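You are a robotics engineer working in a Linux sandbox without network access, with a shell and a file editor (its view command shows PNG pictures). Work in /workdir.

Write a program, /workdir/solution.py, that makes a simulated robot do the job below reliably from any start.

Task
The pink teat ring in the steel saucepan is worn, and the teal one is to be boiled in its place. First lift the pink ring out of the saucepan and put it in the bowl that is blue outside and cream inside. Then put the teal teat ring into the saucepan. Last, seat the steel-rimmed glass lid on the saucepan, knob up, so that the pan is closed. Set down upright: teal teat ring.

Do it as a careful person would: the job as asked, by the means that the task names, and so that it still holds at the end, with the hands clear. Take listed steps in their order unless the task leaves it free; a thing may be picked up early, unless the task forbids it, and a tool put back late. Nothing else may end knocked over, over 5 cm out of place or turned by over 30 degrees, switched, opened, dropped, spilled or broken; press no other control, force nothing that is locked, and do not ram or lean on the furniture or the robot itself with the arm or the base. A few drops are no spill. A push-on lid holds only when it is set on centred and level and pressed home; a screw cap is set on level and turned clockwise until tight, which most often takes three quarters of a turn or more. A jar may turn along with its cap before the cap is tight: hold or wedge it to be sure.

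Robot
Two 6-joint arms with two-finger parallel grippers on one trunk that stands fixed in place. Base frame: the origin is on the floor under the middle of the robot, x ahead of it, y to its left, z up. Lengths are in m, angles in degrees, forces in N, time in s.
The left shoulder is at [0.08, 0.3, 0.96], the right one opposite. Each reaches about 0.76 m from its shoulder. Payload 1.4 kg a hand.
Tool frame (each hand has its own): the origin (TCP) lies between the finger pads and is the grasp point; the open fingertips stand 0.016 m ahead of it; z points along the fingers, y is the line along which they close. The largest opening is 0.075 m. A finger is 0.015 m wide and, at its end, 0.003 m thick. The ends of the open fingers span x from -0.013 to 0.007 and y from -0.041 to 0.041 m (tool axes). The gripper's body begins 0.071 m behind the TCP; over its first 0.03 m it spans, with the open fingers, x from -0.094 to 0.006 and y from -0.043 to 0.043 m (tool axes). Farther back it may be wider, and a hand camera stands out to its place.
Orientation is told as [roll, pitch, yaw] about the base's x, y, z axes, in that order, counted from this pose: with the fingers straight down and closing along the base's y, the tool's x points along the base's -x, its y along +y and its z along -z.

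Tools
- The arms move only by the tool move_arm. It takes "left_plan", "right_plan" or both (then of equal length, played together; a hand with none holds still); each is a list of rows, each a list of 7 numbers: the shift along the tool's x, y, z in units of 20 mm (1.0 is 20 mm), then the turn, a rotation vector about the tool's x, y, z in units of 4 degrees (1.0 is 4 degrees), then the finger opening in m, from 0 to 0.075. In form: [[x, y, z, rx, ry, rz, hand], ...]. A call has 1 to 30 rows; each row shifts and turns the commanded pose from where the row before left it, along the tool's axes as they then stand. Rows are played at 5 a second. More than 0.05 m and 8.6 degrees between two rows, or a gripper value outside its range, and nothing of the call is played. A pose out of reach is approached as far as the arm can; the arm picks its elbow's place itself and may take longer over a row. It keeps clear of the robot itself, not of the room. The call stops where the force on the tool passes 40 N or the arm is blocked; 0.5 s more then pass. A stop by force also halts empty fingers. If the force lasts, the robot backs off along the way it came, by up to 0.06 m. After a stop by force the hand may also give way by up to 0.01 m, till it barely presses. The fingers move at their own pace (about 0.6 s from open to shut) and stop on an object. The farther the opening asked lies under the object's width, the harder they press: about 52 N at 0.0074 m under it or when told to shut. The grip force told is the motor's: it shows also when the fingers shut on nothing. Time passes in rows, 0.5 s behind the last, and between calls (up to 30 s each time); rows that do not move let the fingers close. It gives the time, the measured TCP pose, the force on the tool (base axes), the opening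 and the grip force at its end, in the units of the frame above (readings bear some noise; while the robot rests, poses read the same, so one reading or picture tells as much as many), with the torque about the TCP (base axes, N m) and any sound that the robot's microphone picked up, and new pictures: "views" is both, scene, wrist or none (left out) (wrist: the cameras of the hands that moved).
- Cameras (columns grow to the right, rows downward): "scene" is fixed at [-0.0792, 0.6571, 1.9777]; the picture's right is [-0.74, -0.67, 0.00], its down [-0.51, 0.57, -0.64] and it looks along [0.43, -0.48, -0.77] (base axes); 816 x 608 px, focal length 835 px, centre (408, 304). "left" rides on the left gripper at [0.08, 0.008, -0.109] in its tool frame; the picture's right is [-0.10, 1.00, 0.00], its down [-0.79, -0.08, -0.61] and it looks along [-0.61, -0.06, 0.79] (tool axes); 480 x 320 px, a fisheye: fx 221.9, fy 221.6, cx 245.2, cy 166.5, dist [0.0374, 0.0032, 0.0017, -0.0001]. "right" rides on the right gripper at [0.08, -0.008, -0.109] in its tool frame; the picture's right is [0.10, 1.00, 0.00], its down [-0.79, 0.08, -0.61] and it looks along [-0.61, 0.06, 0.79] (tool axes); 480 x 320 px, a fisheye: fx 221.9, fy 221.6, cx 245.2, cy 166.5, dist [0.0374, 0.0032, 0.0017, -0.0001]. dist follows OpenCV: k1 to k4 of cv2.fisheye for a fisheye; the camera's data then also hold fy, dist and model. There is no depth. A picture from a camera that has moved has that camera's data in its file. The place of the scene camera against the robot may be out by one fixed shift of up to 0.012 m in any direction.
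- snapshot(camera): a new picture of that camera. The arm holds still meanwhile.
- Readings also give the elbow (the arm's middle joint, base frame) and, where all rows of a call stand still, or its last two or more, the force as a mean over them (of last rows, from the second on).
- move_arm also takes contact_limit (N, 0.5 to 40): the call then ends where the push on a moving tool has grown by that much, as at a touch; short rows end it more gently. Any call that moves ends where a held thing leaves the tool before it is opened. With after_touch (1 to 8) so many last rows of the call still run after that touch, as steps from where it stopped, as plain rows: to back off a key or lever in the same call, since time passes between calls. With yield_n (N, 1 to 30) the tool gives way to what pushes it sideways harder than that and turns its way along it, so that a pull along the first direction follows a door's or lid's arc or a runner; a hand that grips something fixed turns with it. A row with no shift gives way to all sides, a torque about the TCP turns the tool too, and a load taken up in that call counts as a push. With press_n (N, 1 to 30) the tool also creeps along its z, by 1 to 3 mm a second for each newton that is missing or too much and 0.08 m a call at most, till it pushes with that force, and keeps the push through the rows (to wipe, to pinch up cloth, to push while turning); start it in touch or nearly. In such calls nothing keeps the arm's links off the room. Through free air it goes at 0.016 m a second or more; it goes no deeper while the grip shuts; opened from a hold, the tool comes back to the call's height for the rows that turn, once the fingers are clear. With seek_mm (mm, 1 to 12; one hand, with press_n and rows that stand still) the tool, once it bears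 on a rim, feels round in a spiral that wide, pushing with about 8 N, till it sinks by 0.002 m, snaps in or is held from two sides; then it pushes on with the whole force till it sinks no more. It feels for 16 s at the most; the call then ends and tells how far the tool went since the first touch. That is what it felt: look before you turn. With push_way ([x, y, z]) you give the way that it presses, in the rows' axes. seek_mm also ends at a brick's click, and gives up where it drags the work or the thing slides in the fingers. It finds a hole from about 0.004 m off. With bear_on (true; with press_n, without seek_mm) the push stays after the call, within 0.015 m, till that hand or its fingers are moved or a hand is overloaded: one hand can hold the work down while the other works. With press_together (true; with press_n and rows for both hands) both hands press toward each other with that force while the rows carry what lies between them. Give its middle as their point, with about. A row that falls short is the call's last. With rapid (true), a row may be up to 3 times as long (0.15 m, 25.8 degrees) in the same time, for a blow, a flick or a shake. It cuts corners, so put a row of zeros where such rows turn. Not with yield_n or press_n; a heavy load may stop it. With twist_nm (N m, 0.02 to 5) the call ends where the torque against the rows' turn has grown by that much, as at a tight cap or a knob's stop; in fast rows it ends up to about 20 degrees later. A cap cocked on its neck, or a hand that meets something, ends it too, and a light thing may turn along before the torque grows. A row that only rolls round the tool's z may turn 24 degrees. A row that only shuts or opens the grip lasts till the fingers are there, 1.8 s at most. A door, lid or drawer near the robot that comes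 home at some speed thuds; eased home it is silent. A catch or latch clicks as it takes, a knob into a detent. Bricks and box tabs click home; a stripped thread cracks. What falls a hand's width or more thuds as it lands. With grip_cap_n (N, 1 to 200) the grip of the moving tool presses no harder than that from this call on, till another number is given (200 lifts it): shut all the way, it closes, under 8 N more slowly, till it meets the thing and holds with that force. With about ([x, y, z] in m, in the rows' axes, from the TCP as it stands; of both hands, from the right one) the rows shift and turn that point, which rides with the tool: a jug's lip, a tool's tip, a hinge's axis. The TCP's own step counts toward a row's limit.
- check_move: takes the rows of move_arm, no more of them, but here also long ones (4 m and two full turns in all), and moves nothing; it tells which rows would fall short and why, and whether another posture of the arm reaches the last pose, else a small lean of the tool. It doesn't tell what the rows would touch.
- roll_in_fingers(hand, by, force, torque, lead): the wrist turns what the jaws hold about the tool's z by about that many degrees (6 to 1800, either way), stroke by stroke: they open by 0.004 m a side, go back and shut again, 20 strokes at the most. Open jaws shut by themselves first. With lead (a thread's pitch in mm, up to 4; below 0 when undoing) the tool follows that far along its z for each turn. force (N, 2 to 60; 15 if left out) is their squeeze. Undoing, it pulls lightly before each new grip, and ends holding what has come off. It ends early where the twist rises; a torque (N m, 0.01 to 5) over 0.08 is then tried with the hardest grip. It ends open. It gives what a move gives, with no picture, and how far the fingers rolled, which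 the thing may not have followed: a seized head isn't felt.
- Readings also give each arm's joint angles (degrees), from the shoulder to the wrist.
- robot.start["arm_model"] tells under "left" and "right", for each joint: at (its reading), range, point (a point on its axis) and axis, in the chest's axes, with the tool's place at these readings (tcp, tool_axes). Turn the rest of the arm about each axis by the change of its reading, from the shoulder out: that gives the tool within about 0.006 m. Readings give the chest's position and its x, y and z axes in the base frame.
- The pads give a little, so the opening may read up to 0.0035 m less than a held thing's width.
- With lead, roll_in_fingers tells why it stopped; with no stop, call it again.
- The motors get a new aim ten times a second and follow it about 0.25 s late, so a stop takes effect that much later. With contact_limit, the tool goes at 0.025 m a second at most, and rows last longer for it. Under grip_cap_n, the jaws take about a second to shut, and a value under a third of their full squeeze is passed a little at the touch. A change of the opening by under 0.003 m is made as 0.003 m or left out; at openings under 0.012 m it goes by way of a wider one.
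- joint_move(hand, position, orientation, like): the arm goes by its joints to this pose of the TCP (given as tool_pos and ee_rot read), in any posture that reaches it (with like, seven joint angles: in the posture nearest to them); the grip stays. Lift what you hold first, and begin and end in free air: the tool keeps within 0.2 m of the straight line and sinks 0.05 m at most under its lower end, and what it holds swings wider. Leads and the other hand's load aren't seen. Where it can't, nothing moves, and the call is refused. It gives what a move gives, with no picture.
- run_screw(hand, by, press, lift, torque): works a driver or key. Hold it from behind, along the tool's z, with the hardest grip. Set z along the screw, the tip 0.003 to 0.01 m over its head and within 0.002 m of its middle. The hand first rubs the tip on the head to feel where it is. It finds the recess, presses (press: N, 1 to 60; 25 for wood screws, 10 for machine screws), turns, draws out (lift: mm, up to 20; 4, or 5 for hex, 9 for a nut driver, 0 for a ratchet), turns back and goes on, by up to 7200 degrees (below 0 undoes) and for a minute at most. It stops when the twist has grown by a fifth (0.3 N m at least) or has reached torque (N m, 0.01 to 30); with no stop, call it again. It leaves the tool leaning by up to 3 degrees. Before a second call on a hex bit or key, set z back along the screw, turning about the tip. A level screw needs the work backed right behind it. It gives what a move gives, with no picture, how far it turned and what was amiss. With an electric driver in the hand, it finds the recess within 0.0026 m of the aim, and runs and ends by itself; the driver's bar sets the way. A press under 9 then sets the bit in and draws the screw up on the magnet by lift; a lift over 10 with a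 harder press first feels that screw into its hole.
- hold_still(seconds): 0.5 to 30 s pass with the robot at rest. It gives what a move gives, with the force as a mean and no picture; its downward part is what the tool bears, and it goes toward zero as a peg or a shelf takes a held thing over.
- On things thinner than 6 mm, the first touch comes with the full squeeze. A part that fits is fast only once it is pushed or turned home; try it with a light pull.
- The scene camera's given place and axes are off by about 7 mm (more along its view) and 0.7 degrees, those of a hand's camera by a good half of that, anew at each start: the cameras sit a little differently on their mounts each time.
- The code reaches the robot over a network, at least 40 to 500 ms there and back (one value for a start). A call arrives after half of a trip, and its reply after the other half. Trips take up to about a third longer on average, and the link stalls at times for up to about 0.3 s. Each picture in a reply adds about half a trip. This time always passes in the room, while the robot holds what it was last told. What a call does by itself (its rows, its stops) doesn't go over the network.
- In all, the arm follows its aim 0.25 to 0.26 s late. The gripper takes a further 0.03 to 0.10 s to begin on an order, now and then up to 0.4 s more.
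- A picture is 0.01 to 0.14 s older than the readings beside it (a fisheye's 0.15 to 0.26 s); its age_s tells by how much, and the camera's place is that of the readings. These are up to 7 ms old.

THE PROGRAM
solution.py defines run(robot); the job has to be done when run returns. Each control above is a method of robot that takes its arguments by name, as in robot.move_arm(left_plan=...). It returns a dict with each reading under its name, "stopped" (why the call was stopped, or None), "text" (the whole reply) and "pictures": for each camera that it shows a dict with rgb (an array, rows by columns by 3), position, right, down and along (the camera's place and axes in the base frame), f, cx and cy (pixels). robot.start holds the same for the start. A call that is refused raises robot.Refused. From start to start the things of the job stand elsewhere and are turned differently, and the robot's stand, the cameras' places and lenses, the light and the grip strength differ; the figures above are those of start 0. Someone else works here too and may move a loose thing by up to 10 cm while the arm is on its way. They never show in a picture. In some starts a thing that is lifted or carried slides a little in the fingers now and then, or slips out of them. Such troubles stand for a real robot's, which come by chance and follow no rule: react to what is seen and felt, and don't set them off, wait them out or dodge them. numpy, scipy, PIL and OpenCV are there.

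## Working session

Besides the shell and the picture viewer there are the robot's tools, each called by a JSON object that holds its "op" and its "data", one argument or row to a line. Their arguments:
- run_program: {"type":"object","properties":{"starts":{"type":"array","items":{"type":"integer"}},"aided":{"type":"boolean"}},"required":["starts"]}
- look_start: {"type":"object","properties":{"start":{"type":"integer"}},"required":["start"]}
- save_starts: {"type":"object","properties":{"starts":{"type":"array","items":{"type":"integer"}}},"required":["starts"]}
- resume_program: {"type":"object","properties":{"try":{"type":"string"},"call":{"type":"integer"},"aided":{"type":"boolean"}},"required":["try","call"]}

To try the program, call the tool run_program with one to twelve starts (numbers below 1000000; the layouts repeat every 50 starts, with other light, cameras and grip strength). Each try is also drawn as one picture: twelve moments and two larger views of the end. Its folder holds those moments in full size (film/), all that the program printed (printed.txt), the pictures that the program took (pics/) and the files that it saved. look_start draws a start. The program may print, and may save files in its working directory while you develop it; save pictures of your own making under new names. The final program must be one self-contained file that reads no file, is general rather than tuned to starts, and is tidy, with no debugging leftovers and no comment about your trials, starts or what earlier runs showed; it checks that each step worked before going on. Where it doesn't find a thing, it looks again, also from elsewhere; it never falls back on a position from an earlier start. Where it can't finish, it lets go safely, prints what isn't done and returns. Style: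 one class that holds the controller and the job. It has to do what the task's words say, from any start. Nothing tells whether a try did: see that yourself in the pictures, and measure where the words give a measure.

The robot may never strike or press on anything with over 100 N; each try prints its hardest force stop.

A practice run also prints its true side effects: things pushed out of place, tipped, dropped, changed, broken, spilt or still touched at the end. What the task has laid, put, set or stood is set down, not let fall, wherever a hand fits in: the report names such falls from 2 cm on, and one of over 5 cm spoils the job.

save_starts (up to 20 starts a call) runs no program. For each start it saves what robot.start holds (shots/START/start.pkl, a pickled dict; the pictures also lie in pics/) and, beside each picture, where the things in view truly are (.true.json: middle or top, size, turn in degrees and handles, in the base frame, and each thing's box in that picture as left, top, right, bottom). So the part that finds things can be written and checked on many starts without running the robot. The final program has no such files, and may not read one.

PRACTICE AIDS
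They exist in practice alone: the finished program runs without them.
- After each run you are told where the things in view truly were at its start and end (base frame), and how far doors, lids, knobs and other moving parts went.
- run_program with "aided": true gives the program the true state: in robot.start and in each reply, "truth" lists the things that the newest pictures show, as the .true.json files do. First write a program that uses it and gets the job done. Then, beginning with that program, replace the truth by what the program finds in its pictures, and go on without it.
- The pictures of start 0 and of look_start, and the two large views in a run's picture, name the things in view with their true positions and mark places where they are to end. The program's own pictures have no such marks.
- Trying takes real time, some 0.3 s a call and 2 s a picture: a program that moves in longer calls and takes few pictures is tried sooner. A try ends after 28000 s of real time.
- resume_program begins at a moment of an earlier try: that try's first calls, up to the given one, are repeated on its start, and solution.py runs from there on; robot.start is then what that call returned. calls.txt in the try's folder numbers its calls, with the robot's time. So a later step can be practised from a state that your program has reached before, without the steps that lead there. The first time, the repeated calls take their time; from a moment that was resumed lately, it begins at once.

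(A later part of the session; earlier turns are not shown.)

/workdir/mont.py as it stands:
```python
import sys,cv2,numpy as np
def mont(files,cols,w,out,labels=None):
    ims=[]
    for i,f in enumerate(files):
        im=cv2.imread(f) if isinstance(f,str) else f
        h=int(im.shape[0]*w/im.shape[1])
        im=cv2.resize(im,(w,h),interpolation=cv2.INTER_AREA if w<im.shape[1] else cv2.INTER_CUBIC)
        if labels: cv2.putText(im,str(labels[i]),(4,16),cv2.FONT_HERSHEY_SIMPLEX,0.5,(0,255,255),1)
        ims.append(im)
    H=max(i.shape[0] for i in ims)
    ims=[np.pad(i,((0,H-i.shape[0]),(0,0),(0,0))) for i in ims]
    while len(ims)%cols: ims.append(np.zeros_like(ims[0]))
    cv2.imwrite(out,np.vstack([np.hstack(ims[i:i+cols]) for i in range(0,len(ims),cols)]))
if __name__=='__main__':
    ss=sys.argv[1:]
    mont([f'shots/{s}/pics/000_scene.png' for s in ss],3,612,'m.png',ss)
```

View /workdir/m1.png

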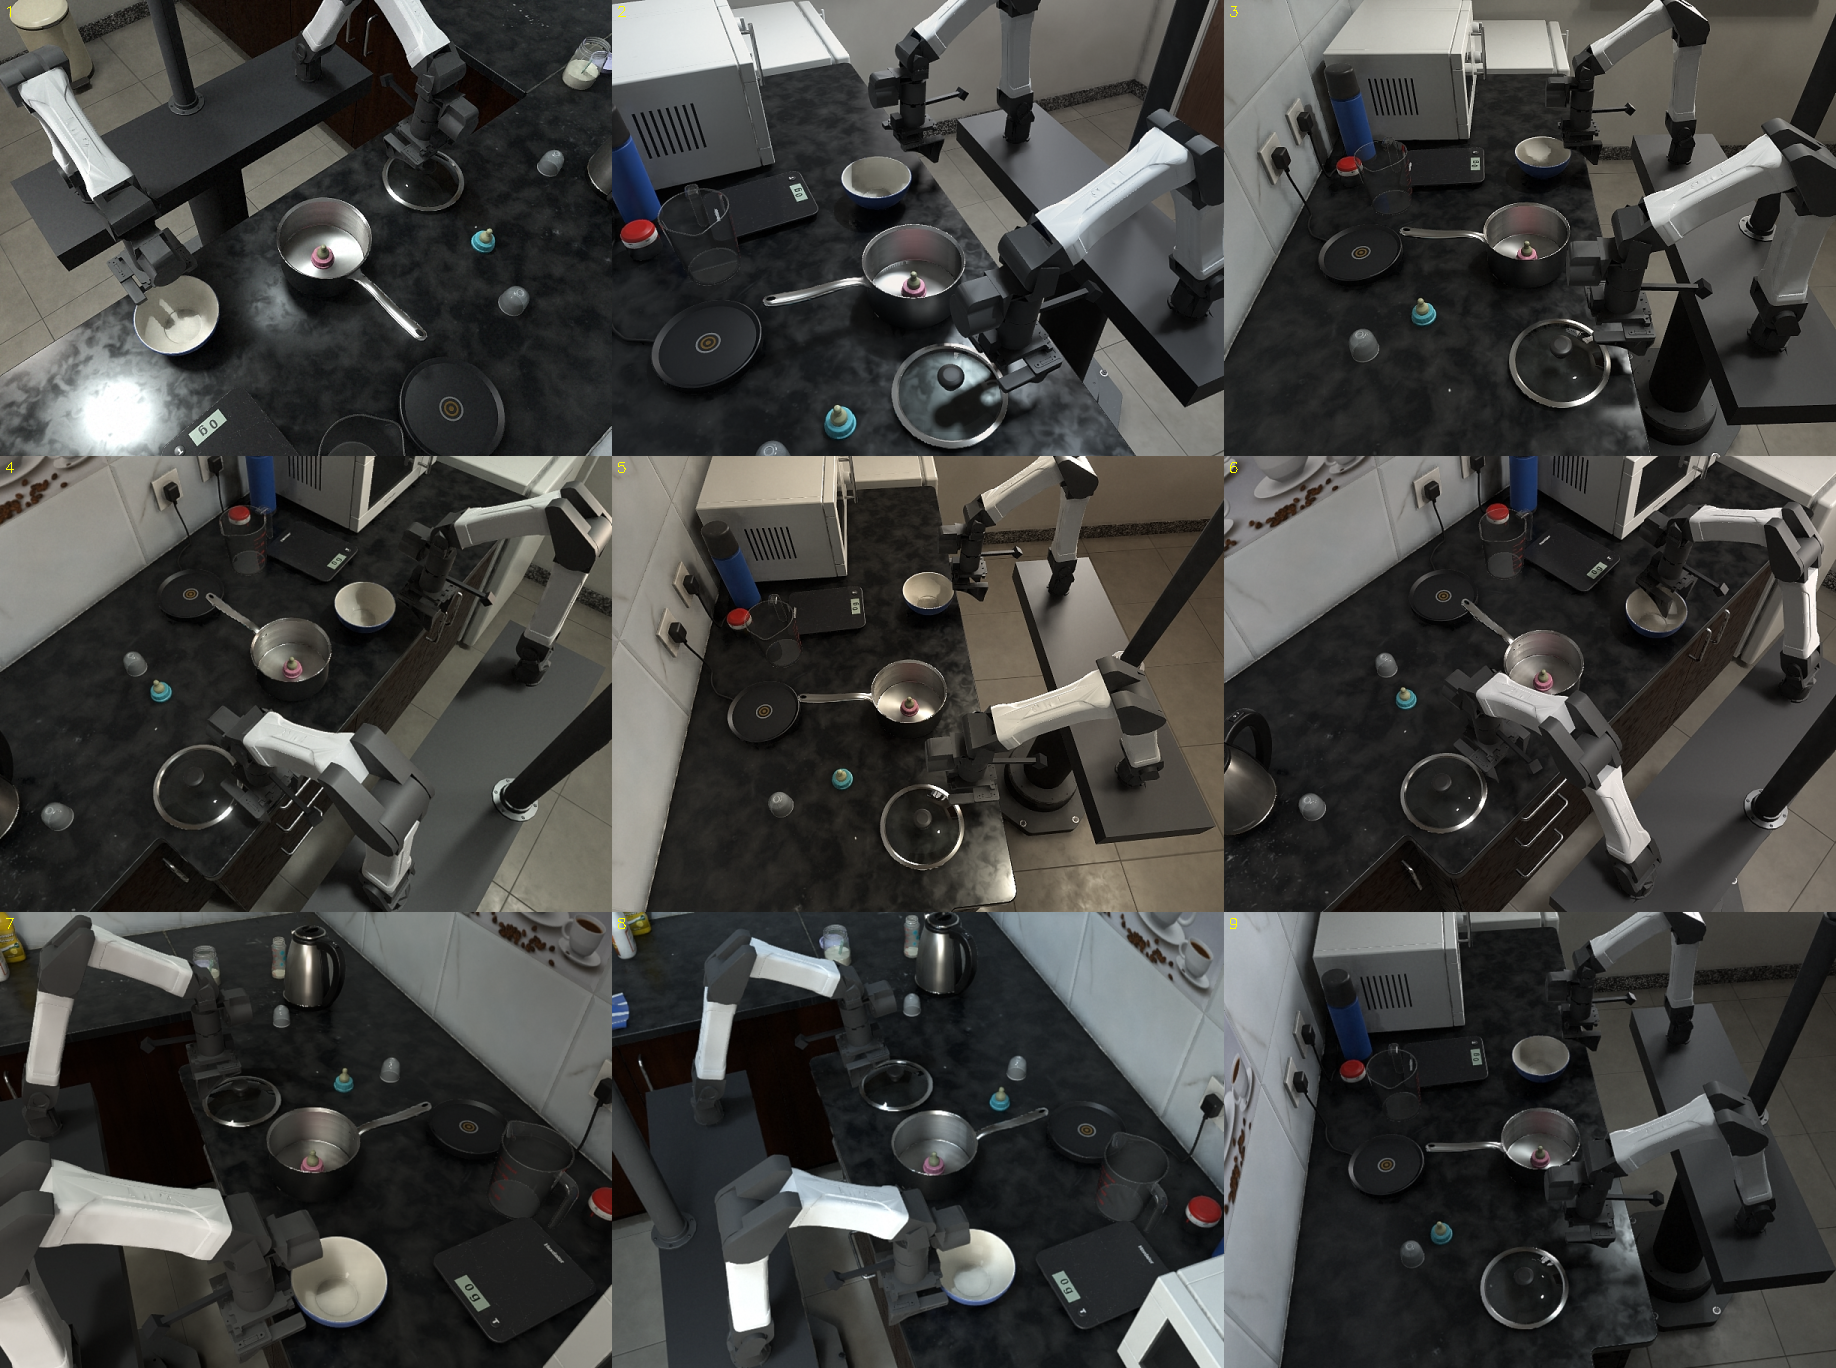

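View /workdir/m2.png

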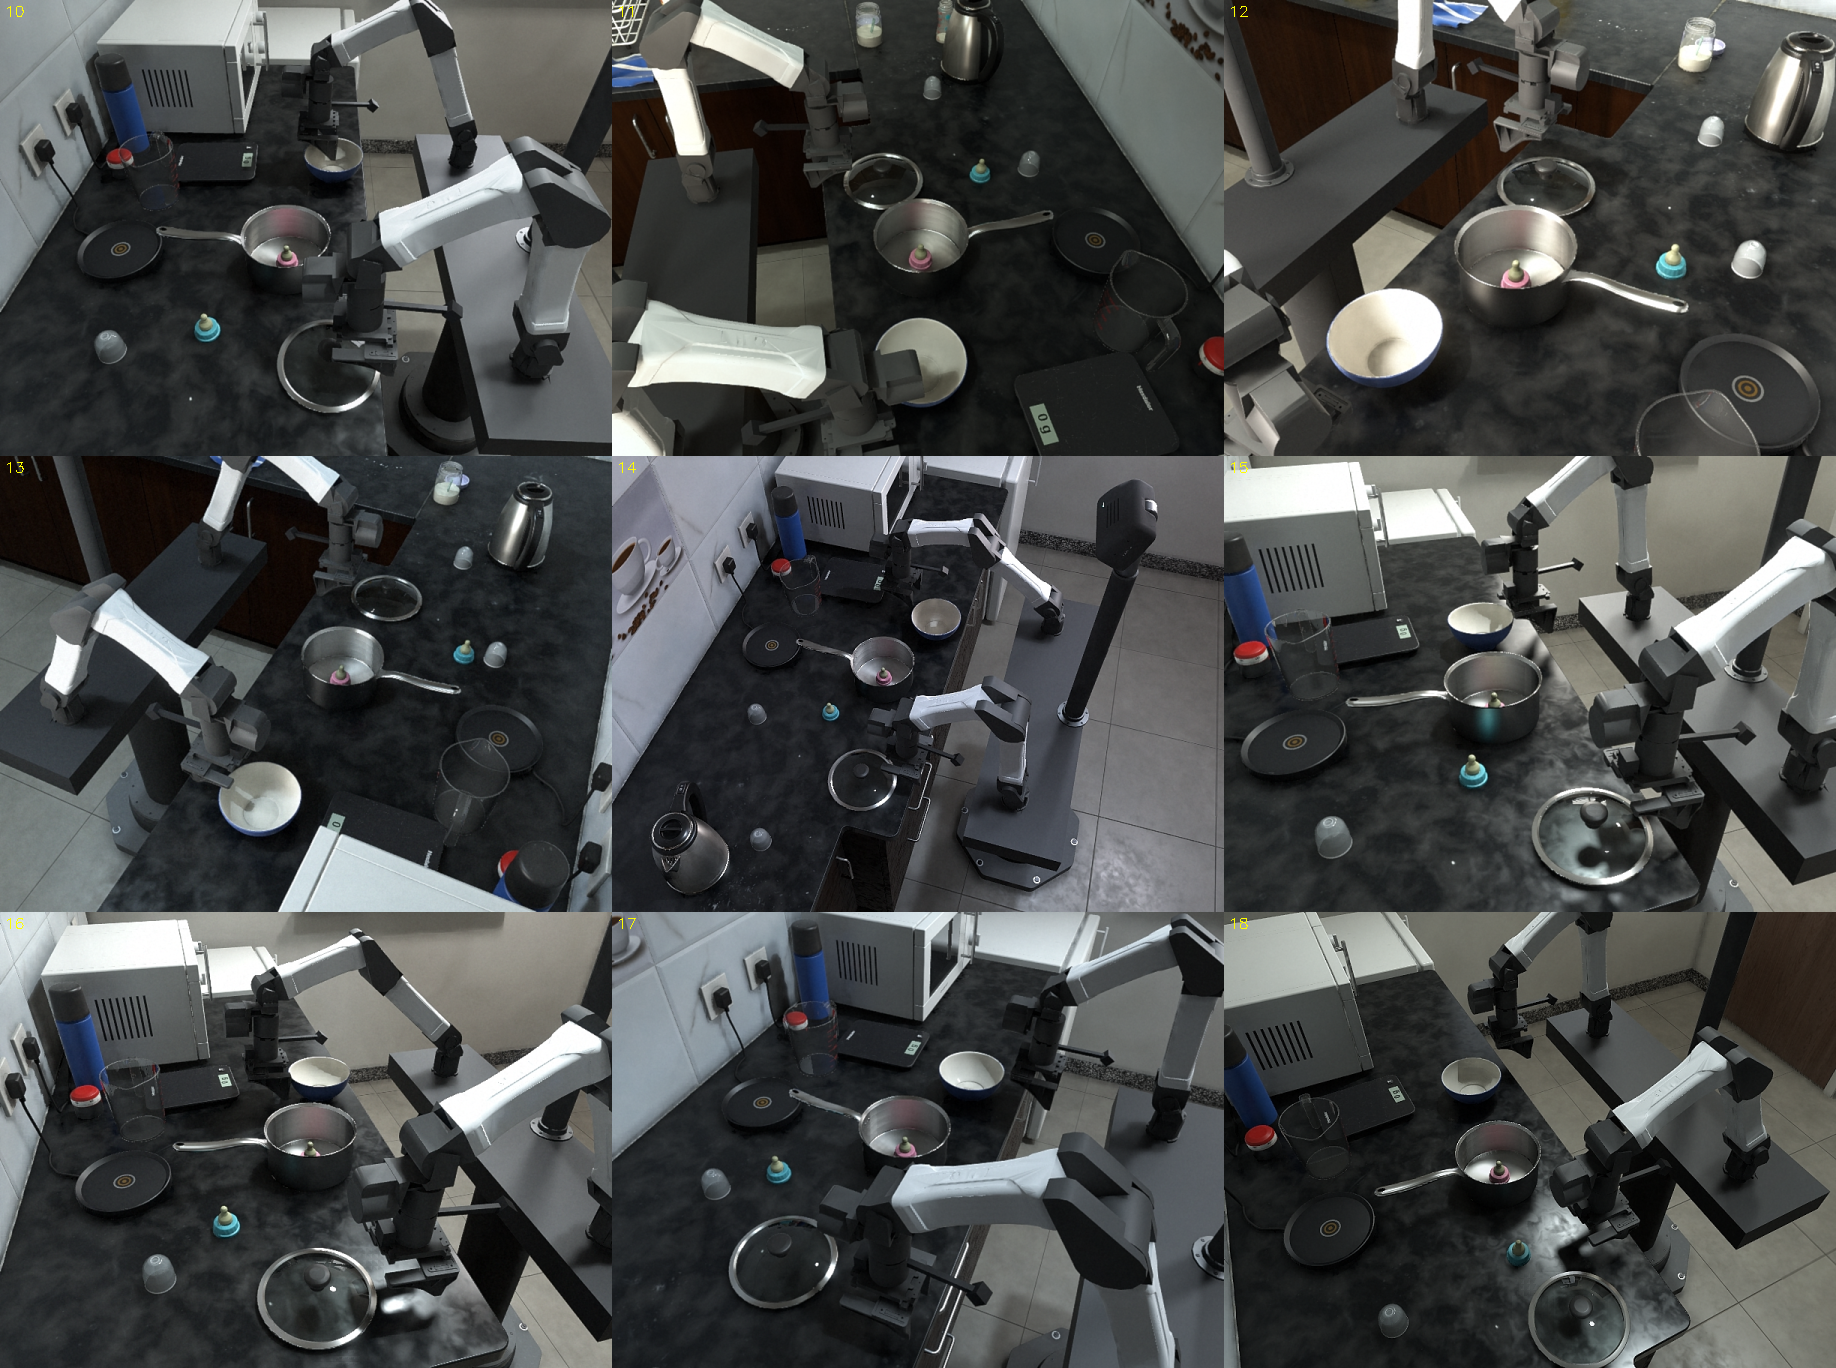

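```bash
cd /workdir; cat > tab2.py <<'E'
import json,pickle,glob,numpy as np,sys
for s in sorted(int(x.split('/')[1]) for x in glob.glob('shots/*')):
    d=pickle.load(open(f'shots/{s}/start.pkl','rb'))
    T={}
    for c in ['scene','left','right']:
      for x in json.load(open(f'shots/{s}/pics/000_{c}.true.json'))['things']:
        n=x['name']
        if n=='teat ring': n='pink' if x['centre'][2]>0.879 else 'teal'
        T[n]=x
    f=lambda n: ('%.2f %5.2f'%tuple(T[n]['centre'][:2]) if n in T else '    --    ')
    p=d['pictures']['scene']
    print('%2d'%s,'pink',f('pink'),'teal',f('teal'),'lid',f('saucepan lid'),'bowl',f('cereal bowl'),'panyaw',T['saucepan']['yaw'],'L %.2f %.2f'%tuple(d['left_tool_pos'][:2]),'R %.2f %.2f'%tuple(d['right_tool_pos'][:2]),np.round(p['position'],1),int(p['f']))
E
python3 tab2.py
```

```text
 0 pink 0.55  0.08 teal 0.80  0.22 lid 0.62  0.32 bowl 0.51 -0.22 panyaw 0.0 L 0.40 0.30 R 0.31 -0.30 [-0.1  0.7  2. ] 835
 1 pink 0.50 -0.02 teal 0.68  0.26 lid 0.48  0.28 bowl 0.45 -0.31 panyaw 0.0 L 0.40 0.30 R 0.31 -0.30 [ 0.9 -0.4  1.8] 679
 2 pink 0.50  0.08 teal 0.70  0.28 lid 0.53  0.29 bowl 0.47 -0.20 panyaw 0.0 L 0.40 0.30 R 0.31 -0.30 [0.8 0.7 1.6] 709
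 3 pink 0.50  0.08 teal 0.70  0.23 lid 0.45  0.34 bowl 0.45 -0.25 panyaw 0.0 L 0.31 0.30 R 0.31 -0.30 [0.5 0.8 1.6] 625
 4 pink 0.50  0.03 teal 0.70  0.26 lid 0.47  0.37 bowl 0.46 -0.20 panyaw 0.0 L 0.31 0.30 R 0.31 -0.30 [0.1 0.5 1.8] 618
 5 pink 0.55  0.08 teal 0.72  0.25 lid 0.55  0.37 bowl 0.47 -0.27 panyaw 0.0 L 0.40 0.30 R 0.31 -0.30 [0.6 0.6 1.8] 567
 6 pink 0.50  0.08 teal 0.70  0.33 lid 0.47  0.42 bowl 0.42 -0.24 panyaw 0.0 L 0.40 0.30 R 0.40 -0.30 [-0.   0.7  2.1] 835
 7 pink 0.55 -0.02 teal 0.73  0.21 lid 0.48  0.23 bowl 0.48 -0.29 panyaw 0.0 L 0.40 0.30 R 0.30 -0.30 [ 0.3 -0.6  1.6] 674
 8 pink 0.50 -0.02 teal 0.72  0.12 lid 0.50  0.25 bowl 0.47 -0.30 panyaw 0.0 L 0.40 0.30 R 0.31 -0.30 [ 0.2 -0.8  1.9] 835
 9 pink 0.50  0.08 teal 0.74  0.25 lid 0.57  0.40 bowl 0.46 -0.21 panyaw 0.0 L 0.39 0.30 R 0.31 -0.30 [0.6 0.9 2. ] 804
10 pink 0.50  0.08 teal 0.64  0.25 lid 0.41  0.31 bowl 0.40 -0.24 panyaw 0.0 L 0.31 0.30 R 0.40 -0.30 [0.4 0.7 1.6] 622
11 pink 0.50  0.03 teal 0.68  0.25 lid 0.46  0.27 bowl 0.45 -0.20 panyaw 0.0 L 0.31 0.30 R 0.31 -0.30 [ 0.4 -0.5  1.7] 671
12 pink 0.50 -0.02 teal 0.69  0.14 lid 0.42  0.22 bowl 0.42 -0.23 panyaw 0.0 L 0.31 0.30 R 0.38 -0.41 [ 0.8 -0.6  1.6] 835
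13 pink 0.55  0.03 teal 0.78  0.23 lid 0.55  0.35 bowl 0.54 -0.34 panyaw 0.0 L 0.39 0.30 R 0.40 -0.30 [ 0.9 -0.9  1.9] 835
14 pink 0.50  0.03 teal 0.61  0.18 lid 0.45  0.35 bowl 0.40 -0.19 panyaw 0.0 L 0.31 0.30 R 0.50 -0.30 [0.1 1.  2.3] 835
15 pink 0.50 -0.02 teal 0.58  0.13 lid 0.43  0.30 bowl 0.46 -0.29 panyaw 0.0 L 0.30 0.30 R 0.31 -0.30 [0.7 0.8 1.5] 730
16 pink 0.50 -0.02 teal 0.69  0.11 lid 0.57  0.29 bowl 0.41 -0.28 panyaw 0.0 L 0.40 0.30 R 0.50 -0.30 [0.7 0.7 1.5] 664
17 pink 0.55 -0.02 teal 0.76  0.12 lid 0.64  0.29 bowl 0.49 -0.27 panyaw 0.0 L 0.40 0.30 R 0.31 -0.30 [0.3 0.6 1.6] 659
18 pink 0.55  0.08 teal 0.59  0.27 lid 0.56  0.44 bowl 0.50 -0.20 panyaw 0.0 L 0.40 0.30 R 0.31 -0.30 [0.8 0.7 1.7] 657
19 pink 0.50  0.03 teal 0.73  0.26 lid 0.40  0.25 bowl 0.44 -0.27 panyaw 0.0 L 0.30 0.30 R 0.31 -0.30 [ 0.4 -0.7  1.6] 644
20 pink 0.50 -0.02 teal 0.67  0.18 lid 0.45  0.29 bowl 0.45 -0.21 panyaw 0.0 L 0.39 0.30 R 0.31 -0.30 [ 0.7 -0.6  1.6] 791
21 pink 0.55  0.03 teal 0.74  0.22 lid 0.48  0.31 bowl 0.44 -0.20 panyaw 0.0 L 0.40 0.30 R 0.31 -0.30 [0.6 0.6 1.7] 659
22 pink 0.50  0.03 teal 0.73  0.18 lid 0.42  0.28 bowl 0.44 -0.23 panyaw 0.0 L 0.31 0.30 R 0.30 -0.30 [0.6 0.7 1.6] 677
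23 pink 0.50  0.03 teal 0.71  0.21 lid 0.42  0.27 bowl 0.46 -0.21 panyaw 0.0 L 0.31 0.30 R 0.31 -0.30 [ 0.7 -0.5  1.7] 726
24 pink 0.55  0.03 teal 0.78  0.22 lid 0.55  0.37 bowl 0.48 -0.20 panyaw 0.0 L 0.40 0.30 R 0.31 -0.30 [1.  0.7 1.5] 828
25 pink 0.50 -0.07 teal 0.69  0.08 lid 0.42  0.26 bowl 0.50 -0.32 panyaw 0.0 L 0.31 0.30 R 0.31 -0.30 [0.8 0.7 1.6] 835
26 pink 0.50 -0.02 teal 0.66  0.21 lid 0.41  0.24 bowl 0.50 -0.33 panyaw 0.0 L 0.30 0.30 R 0.31 -0.30 [ 0.7 -0.6  1.7] 670
27 pink 0.50  0.03 teal 0.70  0.19 lid 0.45  0.34 bowl 0.44 -0.20 panyaw 0.0 L 0.30 0.30 R 0.31 -0.30 [0.6 0.6 1.7] 643
28 pink 0.50  0.03 teal 0.73  0.24 lid 0.49  0.38 bowl 0.44 -0.17 panyaw 0.0 L 0.40 0.30 R 0.31 -0.30 [0.7 0.7 1.7] 649
29 pink 0.50  0.03 teal 0.71  0.26 lid 0.41  0.29 bowl 0.49 -0.30 panyaw 0.0 L 0.31 0.30 R 0.31 -0.30 [ 0.3 -0.6  1.7] 639
30 pink 0.50 -0.02 teal 0.69  0.16 lid 0.42  0.21 bowl 0.46 -0.25 panyaw 0.0 L 0.31 0.30 R 0.31 -0.30 [0.7 0.5 1.7] 716
31 pink 0.55  0.03 teal 0.66  0.23 lid 0.47  0.32 bowl 0.51 -0.21 panyaw 0.0 L 0.40 0.30 R 0.31 -0.30 [0.9 0.4 1.8] 764
32 pink 0.55 -0.02 teal 0.78  0.18 lid 0.48  0.29 bowl 0.46 -0.23 panyaw 0.0 L 0.40 0.30 R 0.31 -0.30 [ 0.3 -0.6  1.6] 715
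33 pink 0.50  0.03 teal 0.68  0.28 lid 0.50  0.29 bowl 0.40 -0.21 panyaw 0.0 L 0.40 0.30 R 0.50 -0.30 [ 0.9 -0.4  1.7] 696
34 pink 0.55  0.03 teal 0.76  0.17 lid 0.55  0.32 bowl 0.44 -0.18 panyaw 0.0 L 0.40 0.30 R 0.31 -0.30 [0.1 0.5 1.7] 740
35 pink 0.50 -0.02 teal 0.73  0.21 lid 0.47  0.30 bowl 0.45 -0.31 panyaw 0.0 L 0.40 0.30 R 0.31 -0.30 [-0.1 -0.9  2.3] 835
36 pink 0.50  0.03 teal 0.69  0.30 lid 0.54  0.34 bowl 0.43 -0.28 panyaw 0.0 L 0.40 0.30 R 0.30 -0.25 [ 0.1 -0.6  1.6] 614
37 pink 0.55 -0.02 teal 0.78  0.13 lid 0.56  0.29 bowl 0.51 -0.36 panyaw 0.0 L 0.40 0.30 R 0.31 -0.30 [0.4 0.6 1.6] 558
38 pink 0.55  0.08 teal 0.79  0.21 lid 0.52  0.43 bowl 0.52 -0.15 panyaw 0.0 L 0.40 0.30 R 0.40 -0.30 [0.1 0.4 1.8] 668
39 pink 0.50  0.03 teal 0.70  0.16 lid 0.58  0.34 bowl 0.49 -0.26 panyaw 0.0 L 0.40 0.30 R 0.30 -0.30 [ 0.8 -0.6  1.6] 696
40 pink 0.60  0.03 teal 0.71  0.29 lid 0.50  0.35 bowl 0.57 -0.28 panyaw 0.0 L 0.40 0.30 R 0.40 -0.30 [0.3 0.5 1.8] 567
41 pink 0.50  0.03 teal 0.76  0.17 lid 0.57  0.38 bowl 0.49 -0.18 panyaw 0.0 L 0.40 0.30 R 0.31 -0.30 [0.7 0.7 1.8] 620
42 pink 0.55  0.08 teal 0.70  0.32 lid 0.52  0.36 bowl 0.47 -0.26 panyaw 0.0 L 0.40 0.30 R 0.31 -0.30 [0.6 0.9 2. ] 827
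43 pink 0.55  0.03 teal 0.71  0.21 lid 0.50  0.37 bowl 0.44 -0.22 panyaw 0.0 L 0.40 0.30 R 0.31 -0.30 [0.7 0.8 1.6] 639
44 pink 0.50 -0.02 teal 0.72  0.12 lid 0.52  0.21 bowl 0.47 -0.39 panyaw 0.0 L 0.40 0.30 R 0.30 -0.30 [ 0.2 -0.6  1.6] 661
45 pink 0.50  0.03 teal 0.62  0.23 lid 0.44  0.37 bowl 0.46 -0.29 panyaw 0.0 L 0.31 0.30 R 0.31 -0.30 [0.8 0.8 1.5] 776
46 pink 0.50 -0.02 teal 0.68  0.21 lid 0.45  0.29 bowl 0.38 -0.21 panyaw 0.0 L 0.30 0.30 R 0.50 -0.30 [0.4 0.5 1.8] 629
47 pink 0.55  0.03 teal 0.76  0.22 lid 0.60  0.35 bowl 0.47 -0.31 panyaw 0.0 L 0.40 0.30 R 0.31 -0.30 [ 0.8 -0.6  1.7] 653
48 pink 0.50  0.03 teal 0.69  0.20 lid 0.52  0.26 bowl 0.44 -0.33 panyaw 0.0 L 0.40 0.30 R 0.31 -0.30 [ 0.  -0.5  1.6] 656
49 pink 0.50  0.03 teal 0.65  0.26 lid 0.47  0.34 bowl 0.45 -0.21 panyaw 0.0 L 0.31 0.30 R 0.30 -0.30 [0.7 0.8 1.5] 718
50 pink 0.55  0.08 teal 0.80  0.22 lid 0.62  0.32 bowl 0.51 -0.22 panyaw 0.0 L 0.40 0.30 R 0.31 -0.30 [ 0.4 -0.6  1.6] 726
51 pink 0.50 -0.02 teal 0.68  0.26 lid 0.48  0.28 bowl 0.45 -0.31 panyaw 0.0 L 0.40 0.30 R 0.31 -0.30 [ 0.8 -0.6  1.6] 703
52 pink 0.50  0.08 teal 0.70  0.28 lid 0.53  0.29 bowl 0.47 -0.20 panyaw 0.0 L 0.40 0.30 R 0.31 -0.30 [ 0.9 -0.4  1.7] 726
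53 pink 0.50  0.08 teal 0.70  0.23 lid 0.45  0.34 bowl 0.45 -0.25 panyaw 0.0 L 0.31 0.30 R 0.31 -0.30 [0.8 0.7 1.6] 737
54 pink 0.50  0.03 teal 0.70  0.26 lid 0.47  0.37 bowl 0.46 -0.20 panyaw 0.0 L 0.31 0.30 R 0.30 -0.30 [0.9 0.6 1.7] 713
55 pink 0.55  0.08 teal 0.72  0.25 lid 0.55  0.37 bowl 0.47 -0.27 panyaw 0.0 L 0.40 0.30 R 0.31 -0.30 [0.6 0.9 1.5] 653
57 pink 0.55 -0.02 teal 0.73  0.21 lid 0.48  0.23 bowl 0.48 -0.29 panyaw 0.0 L 0.40 0.30 R 0.30 -0.30 [ 0.5 -0.6  1.7] 616
58 pink 0.50 -0.02 teal 0.72  0.12 lid 0.50  0.25 bowl 0.47 -0.30 panyaw 0.0 L 0.40 0.30 R 0.31 -0.30 [0.7 0.7 1.5] 687
59 pink 0.50  0.08 teal 0.74  0.25 lid 0.57  0.40 bowl 0.46 -0.21 panyaw 0.0 L 0.39 0.30 R 0.31 -0.30 [ 0.6 -0.6  1.6] 667
```

```bash
cd /workdir; cat > geo.py <<'E'
import pickle,json,numpy as np,cv2
from scipy.spatial.transform import Rotation as Rot
R0=np.diag([-1.,1,-1])
def load(s): return pickle.load(open(f'shots/{s}/start.pkl','rb'))
def truth(s):
    T={}
    for c in ['left','right','scene']:
      for x in json.load(open(f'shots/{s}/pics/000_{c}.true.json'))['things']:
        n=x['name']
        if n=='teat ring': n='pink' if x['centre'][2]>0.879 else 'teal'
        T[n]=x
    return T
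def rot(e): return Rot.from_euler('xyz',e,degrees=True).as_matrix()@R0
def proj(p,X):
    X=np.asarray(X,float)
    d=X-p['position']; x=d@p['right']; y=d@p['down']; z=d@p['along']
    if p.get('model')=='fisheye':
        r=np.hypot(x,y)+1e-12; t=np.arctan2(r,z); k=p['dist']
        td=t*(1+k[0]*t**2+k[1]*t**4+k[2]*t**6+k[3]*t**8)
        return np.stack([p['f']*td*x/r+p['cx'],p['fy']*td*y/r+p['cy']],-1)
    return np.stack([p['f']*x/z+p['cx'],p['f']*y/z+p['cy']],-1)
def crop(im,c,h,scale,gamma=1):
    M=np.array([[scale,0,-(c[0]-h)*scale],[0,scale,-(c[1]-h)*scale]])
    o=cv2.warpAffine(im,M,(int(2*h*scale),int(2*h*scale)),flags=cv2.INTER_CUBIC)
    return ((o/255.)**gamma*255).astype(np.uint8)
E
python3 -c "
from geo import *
from mont import mont
ims=[]
for s,h in [(15,'left'),(24,'left'),(25,'left'),(45,'left'),(12,'left'),(16,'right')]:
    d=load(s);p=d['pictures']['scene']
    R=rot(d[h+'_ee_rot']);t=np.array(d[h+'_tool_pos'])
    im=p['rgb'][...,::-1].copy()
    c=proj(p,t+R@[0,0,-0.1])
    o=crop(im,c,130,600/260,0.6)
    for X in [[0,0,0],[0.08,0.008,-0.109],[0.006,0.043,-0.071],[-0.094,0.043,-0.071],[0.006,-0.043,-0.071],[-0.094,-0.043,-0.071]]:
        u=(proj(p,t+R@X)-c+130)*600/260
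        cv2.circle(o,tuple(int(v) for v in u),3,(0,0,255),-1)
    ims.append(o)
mont(ims,3,600,'m1.png')
ims=[]
for s in [24,25,45,12]:
    d=load(s);p=d['pictures']['scene'];T=truth(s)
    im=p['rgb'][...,::-1].copy()
    for n,h in [('pink',110),('teal',35),('saucepan lid',110),('cereal bowl',90)]:
        ims.append(crop(im,proj(p,T[n]['centre']),h,225/h,0.7))
mont(ims,4,450,'m2.png')
"
```

```text
(no output)
```

View /workdir/m1.png

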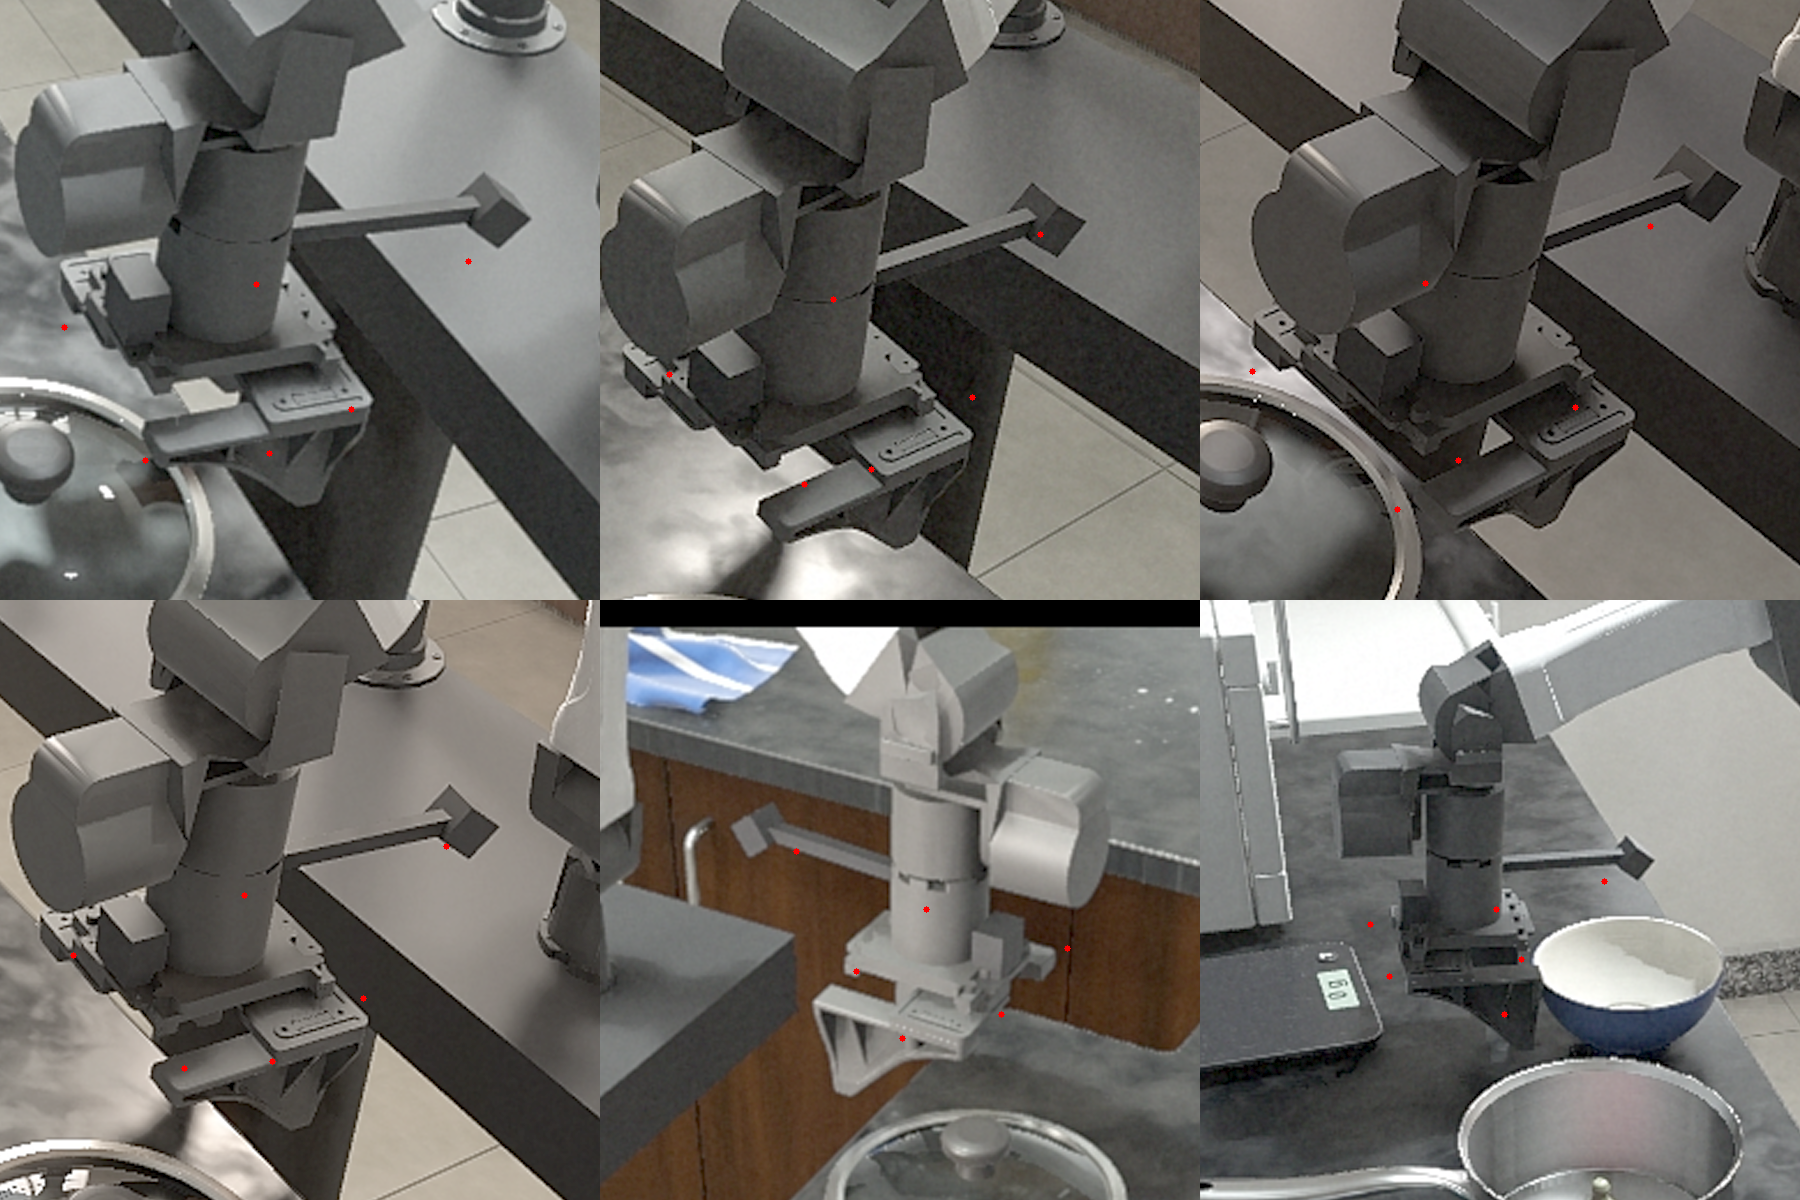

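View /workdir/m2.png

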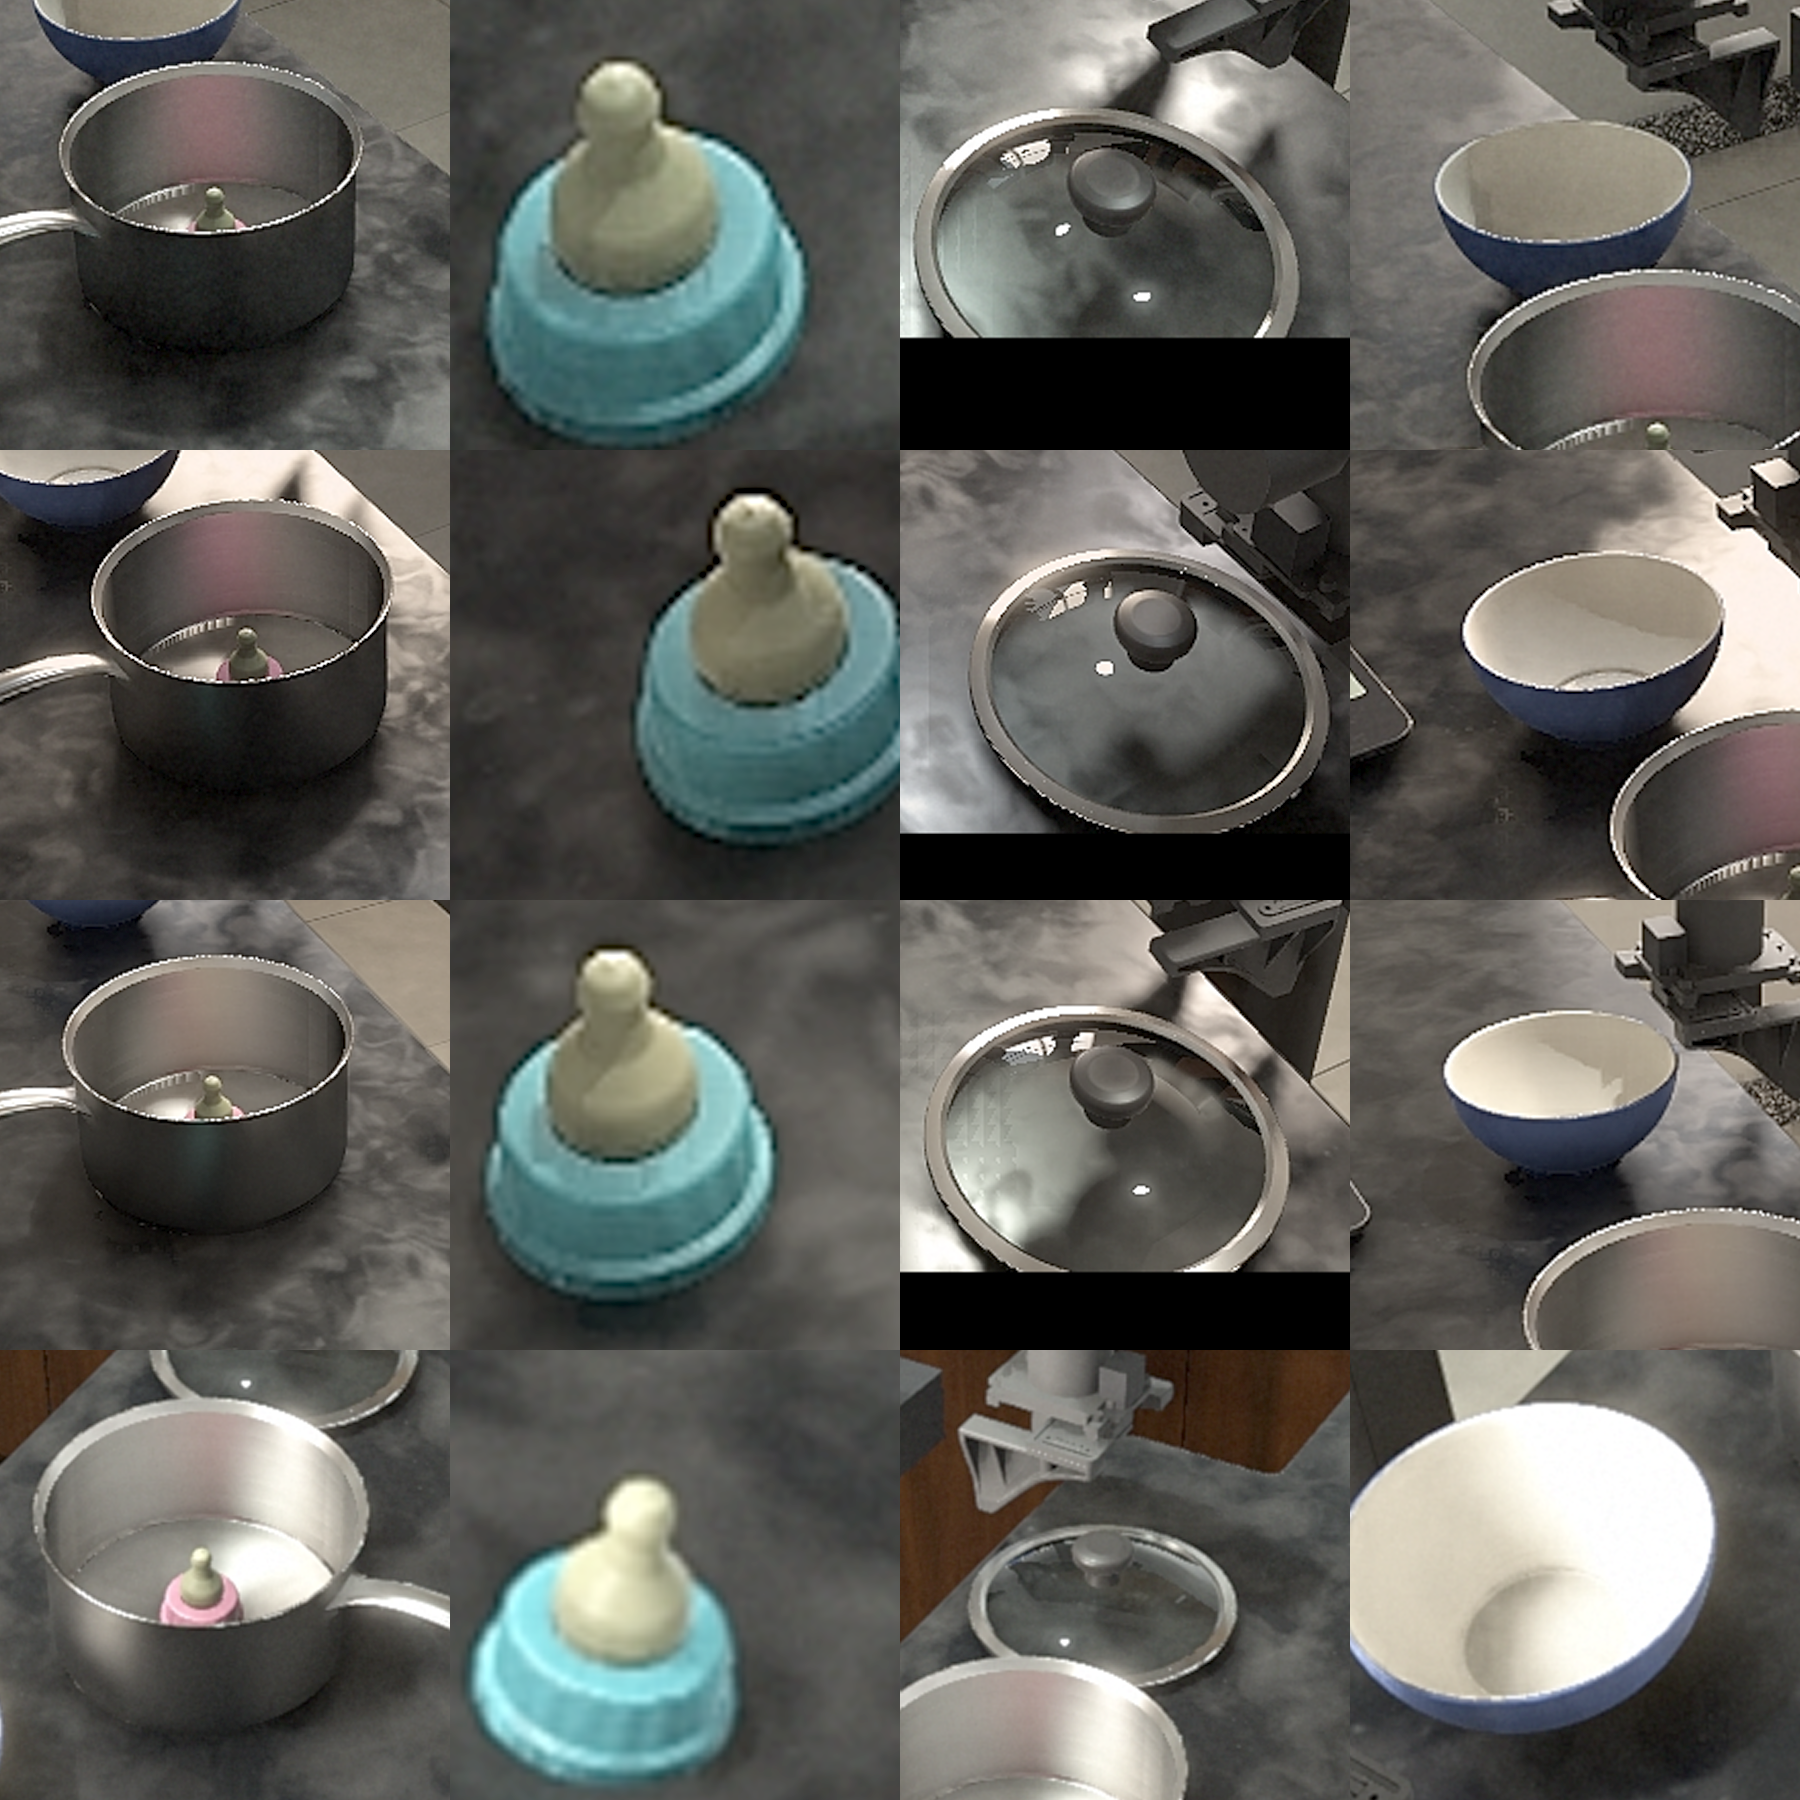

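```bash
cd /workdir; cat > kin.py <<'E'
import numpy as np
from scipy.spatial.transform import Rotation as Rot
from scipy.optimize import least_squares
R0=np.diag([-1.,1,-1])
J=[0,1,3,4,5,6]
def rv(v):
    return Rot.from_rotvec(v).as_matrix()
class Arm:
    def __init__(s,start,hand):
        m=start['arm_model'][hand]; c=np.array(start['chest position'])
        s.at=np.radians(m['at'])[J]; s.lim=np.radians(m['range'])[J]
        s.pt=np.array(m['point'])[J]+c; s.ax=np.array(m['axis'])[J]; s.ax/=np.linalg.norm(s.ax,axis=1)[:,None]
        s.tcp=np.array(m['tcp'])+c; s.R=Rot.from_matrix(np.array(m['tool_axes']).T).as_matrix()
    def fk(s,q,jac=False):
        R=np.eye(3);t=np.zeros(3);A=[];P=[]
        for a,p,d in zip(s.ax,s.pt,q-s.at):
            A.append(R@a);P.append(R@p+t)
            r=rv(a*d); t=R@(p-r@p)+t; R=R@r
        p=R@s.tcp+t
        if jac:
            A=np.array(A);P=np.array(P)
            return p,R@s.R,np.vstack([np.cross(A,p-P).T,A.T]),P
        return p,R@s.R
    def ik(s,p,R,q=None,it=60):
        q=s.at.copy() if q is None else q.copy()
        for i in range(it):
            pp,RR,Jm,_=s.fk(q,True)
            e=np.r_[p-pp,0.2*Rot.from_matrix(R@RR.T).as_rotvec()]
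            if np.linalg.norm(e)<1e-5: break
            Jm[3:]*=0.2
            dq=np.linalg.solve(Jm.T@Jm+1e-5*np.eye(6),Jm.T@e)
            dq*=min(1,0.3/np.abs(dq).max())
            q=np.clip(q+dq,s.lim[:,0],s.lim[:,1]); q[2]=max(q[2],np.radians(18))
        return q,np.linalg.norm(e)
def ori(head,tilt,roll=0):
    return Rot.from_euler('ZY',[head,-tilt],degrees=True).as_matrix()@R0@Rot.from_euler('z',roll,degrees=True).as_matrix()
def euler(R): return Rot.from_matrix(R@R0).as_euler('xyz',degrees=True)
E
python3 -c "
from geo import *
from kin import *
d=load(0)
for h in ['left','right']:
    a=Arm(d,h); print(np.round(a.R-rot(d[h+'_ee_rot']),3)); print(np.round(a.R.T-rot(d[h+'_ee_rot']),3))
    print((a.pt-a.tcp)@a.R)
    print(np.linalg.norm(np.diff(a.pt,axis=0),axis=1))
a=Arm(d,'left')
for x in [0.5,0.55,0.6,0.65,0.7,0.75,0.8,0.81]:
  out=[]
  for z in [0.865,0.895,0.93,0.98,1.02]:
    for t in range(0,100,2):
        q,e=a.ik(np.array([x,0.3,z]),ori(0,t))
        if e<1e-3: break
    out.append((t,np.round(np.degrees(q[1:4])).tolist()))
  print(x,out)
"
```

```text
[[-0.     0.    -0.001]
 [ 0.     0.    -0.001]
 [ 0.001 -0.001 -0.   ]]
[[-0.     0.    -0.014]
 [ 0.     0.    -0.001]
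 [ 0.014 -0.001 -0.   ]]
[[ 3.37857333e-01 -2.84261454e-03 -3.64088176e-02]
 [ 3.17593263e-01 -2.43572751e-03 -7.71767207e-02]
 [ 1.97670411e-01  1.58335028e-05 -3.12394299e-01]
 [-4.40689013e-02  5.11253484e-04 -2.40323783e-01]
 [-8.34909285e-02  1.75570668e-04 -1.66367707e-01]
 [-4.40596022e-02 -6.01245691e-05 -1.31022623e-01]]
[0.04552823 0.26403562 0.25225444 0.08380758 0.05295432]
[[ 0.    -0.     0.001]
 [-0.    -0.    -0.   ]
 [-0.001 -0.     0.   ]]
[[ 0.    -0.    -0.001]
 [-0.    -0.    -0.   ]
 [ 0.001 -0.     0.   ]]
[[ 2.45565599e-01  1.93010223e-03 -3.50904748e-02]
 [ 2.25535493e-01  1.66917581e-03 -7.59750293e-02]
 [ 1.88844523e-01  1.00974351e-04 -3.37443619e-01]
 [-4.39830662e-02 -4.05334045e-04 -2.40369228e-01]
 [-8.35286859e-02 -1.82660737e-04 -1.66340420e-01]
 [-4.40017574e-02 -1.55232160e-05 -1.31069696e-01]]
[0.04552823 0.26403505 0.25225459 0.08392955 0.05297575]
0.5 [(0, [53.0, 53.0, 74.0]), (0, [54.0, 46.0, 80.0]), (2, [52.0, 40.0, 86.0]), (8, [47.0, 38.0, 87.0]), (14, [42.0, 37.0, 87.0])]
0.55 [(6, [65.0, 31.0, 79.0]), (8, [63.0, 28.0, 82.0]), (12, [57.0, 31.0, 80.0]), (18, [50.0, 31.0, 80.0]), (24, [44.0, 34.0, 78.0])]
0.6 [(18, [64.0, 33.0, 65.0]), (20, [61.0, 31.0, 68.0]), (22, [62.0, 21.0, 74.0]), (28, [54.0, 27.0, 71.0]), (34, [46.0, 33.0, 66.0])]
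0.65 [(28, [70.0, 22.0, 59.0]), (30, [68.0, 21.0, 61.0]), (34, [59.0, 31.0, 56.0]), (38, [58.0, 24.0, 61.0]), (44, [49.0, 34.0, 53.0])]
0.7 [(40, [70.0, 27.0, 43.0]), (42, [67.0, 28.0, 43.0]), (44, [66.0, 22.0, 47.0]), (50, [56.0, 33.0, 40.0]), (54, [53.0, 32.0, 41.0])]
0.75 [(52, [77.0, 21.0, 30.0]), (54, [72.0, 25.0, 29.0]), (56, [70.0, 22.0, 32.0]), (60, [67.0, 19.0, 34.0]), (64, [64.0, 19.0, 33.0])]
0.8 [(68, [82.0, 22.0, 8.0]), (70, [77.0, 28.0, 6.0]), (72, [73.0, 28.0, 7.0]), (76, [69.0, 29.0, 6.0]), (80, [66.0, 29.0, 5.0])]
0.81 [(72, [84.0, 21.0, 3.0]), (74, [79.0, 27.0, 0.0]), (76, [75.0, 28.0, 1.0]), (80, [71.0, 29.0, 0.0]), (84, [68.0, 29.0, -1.0])]
```

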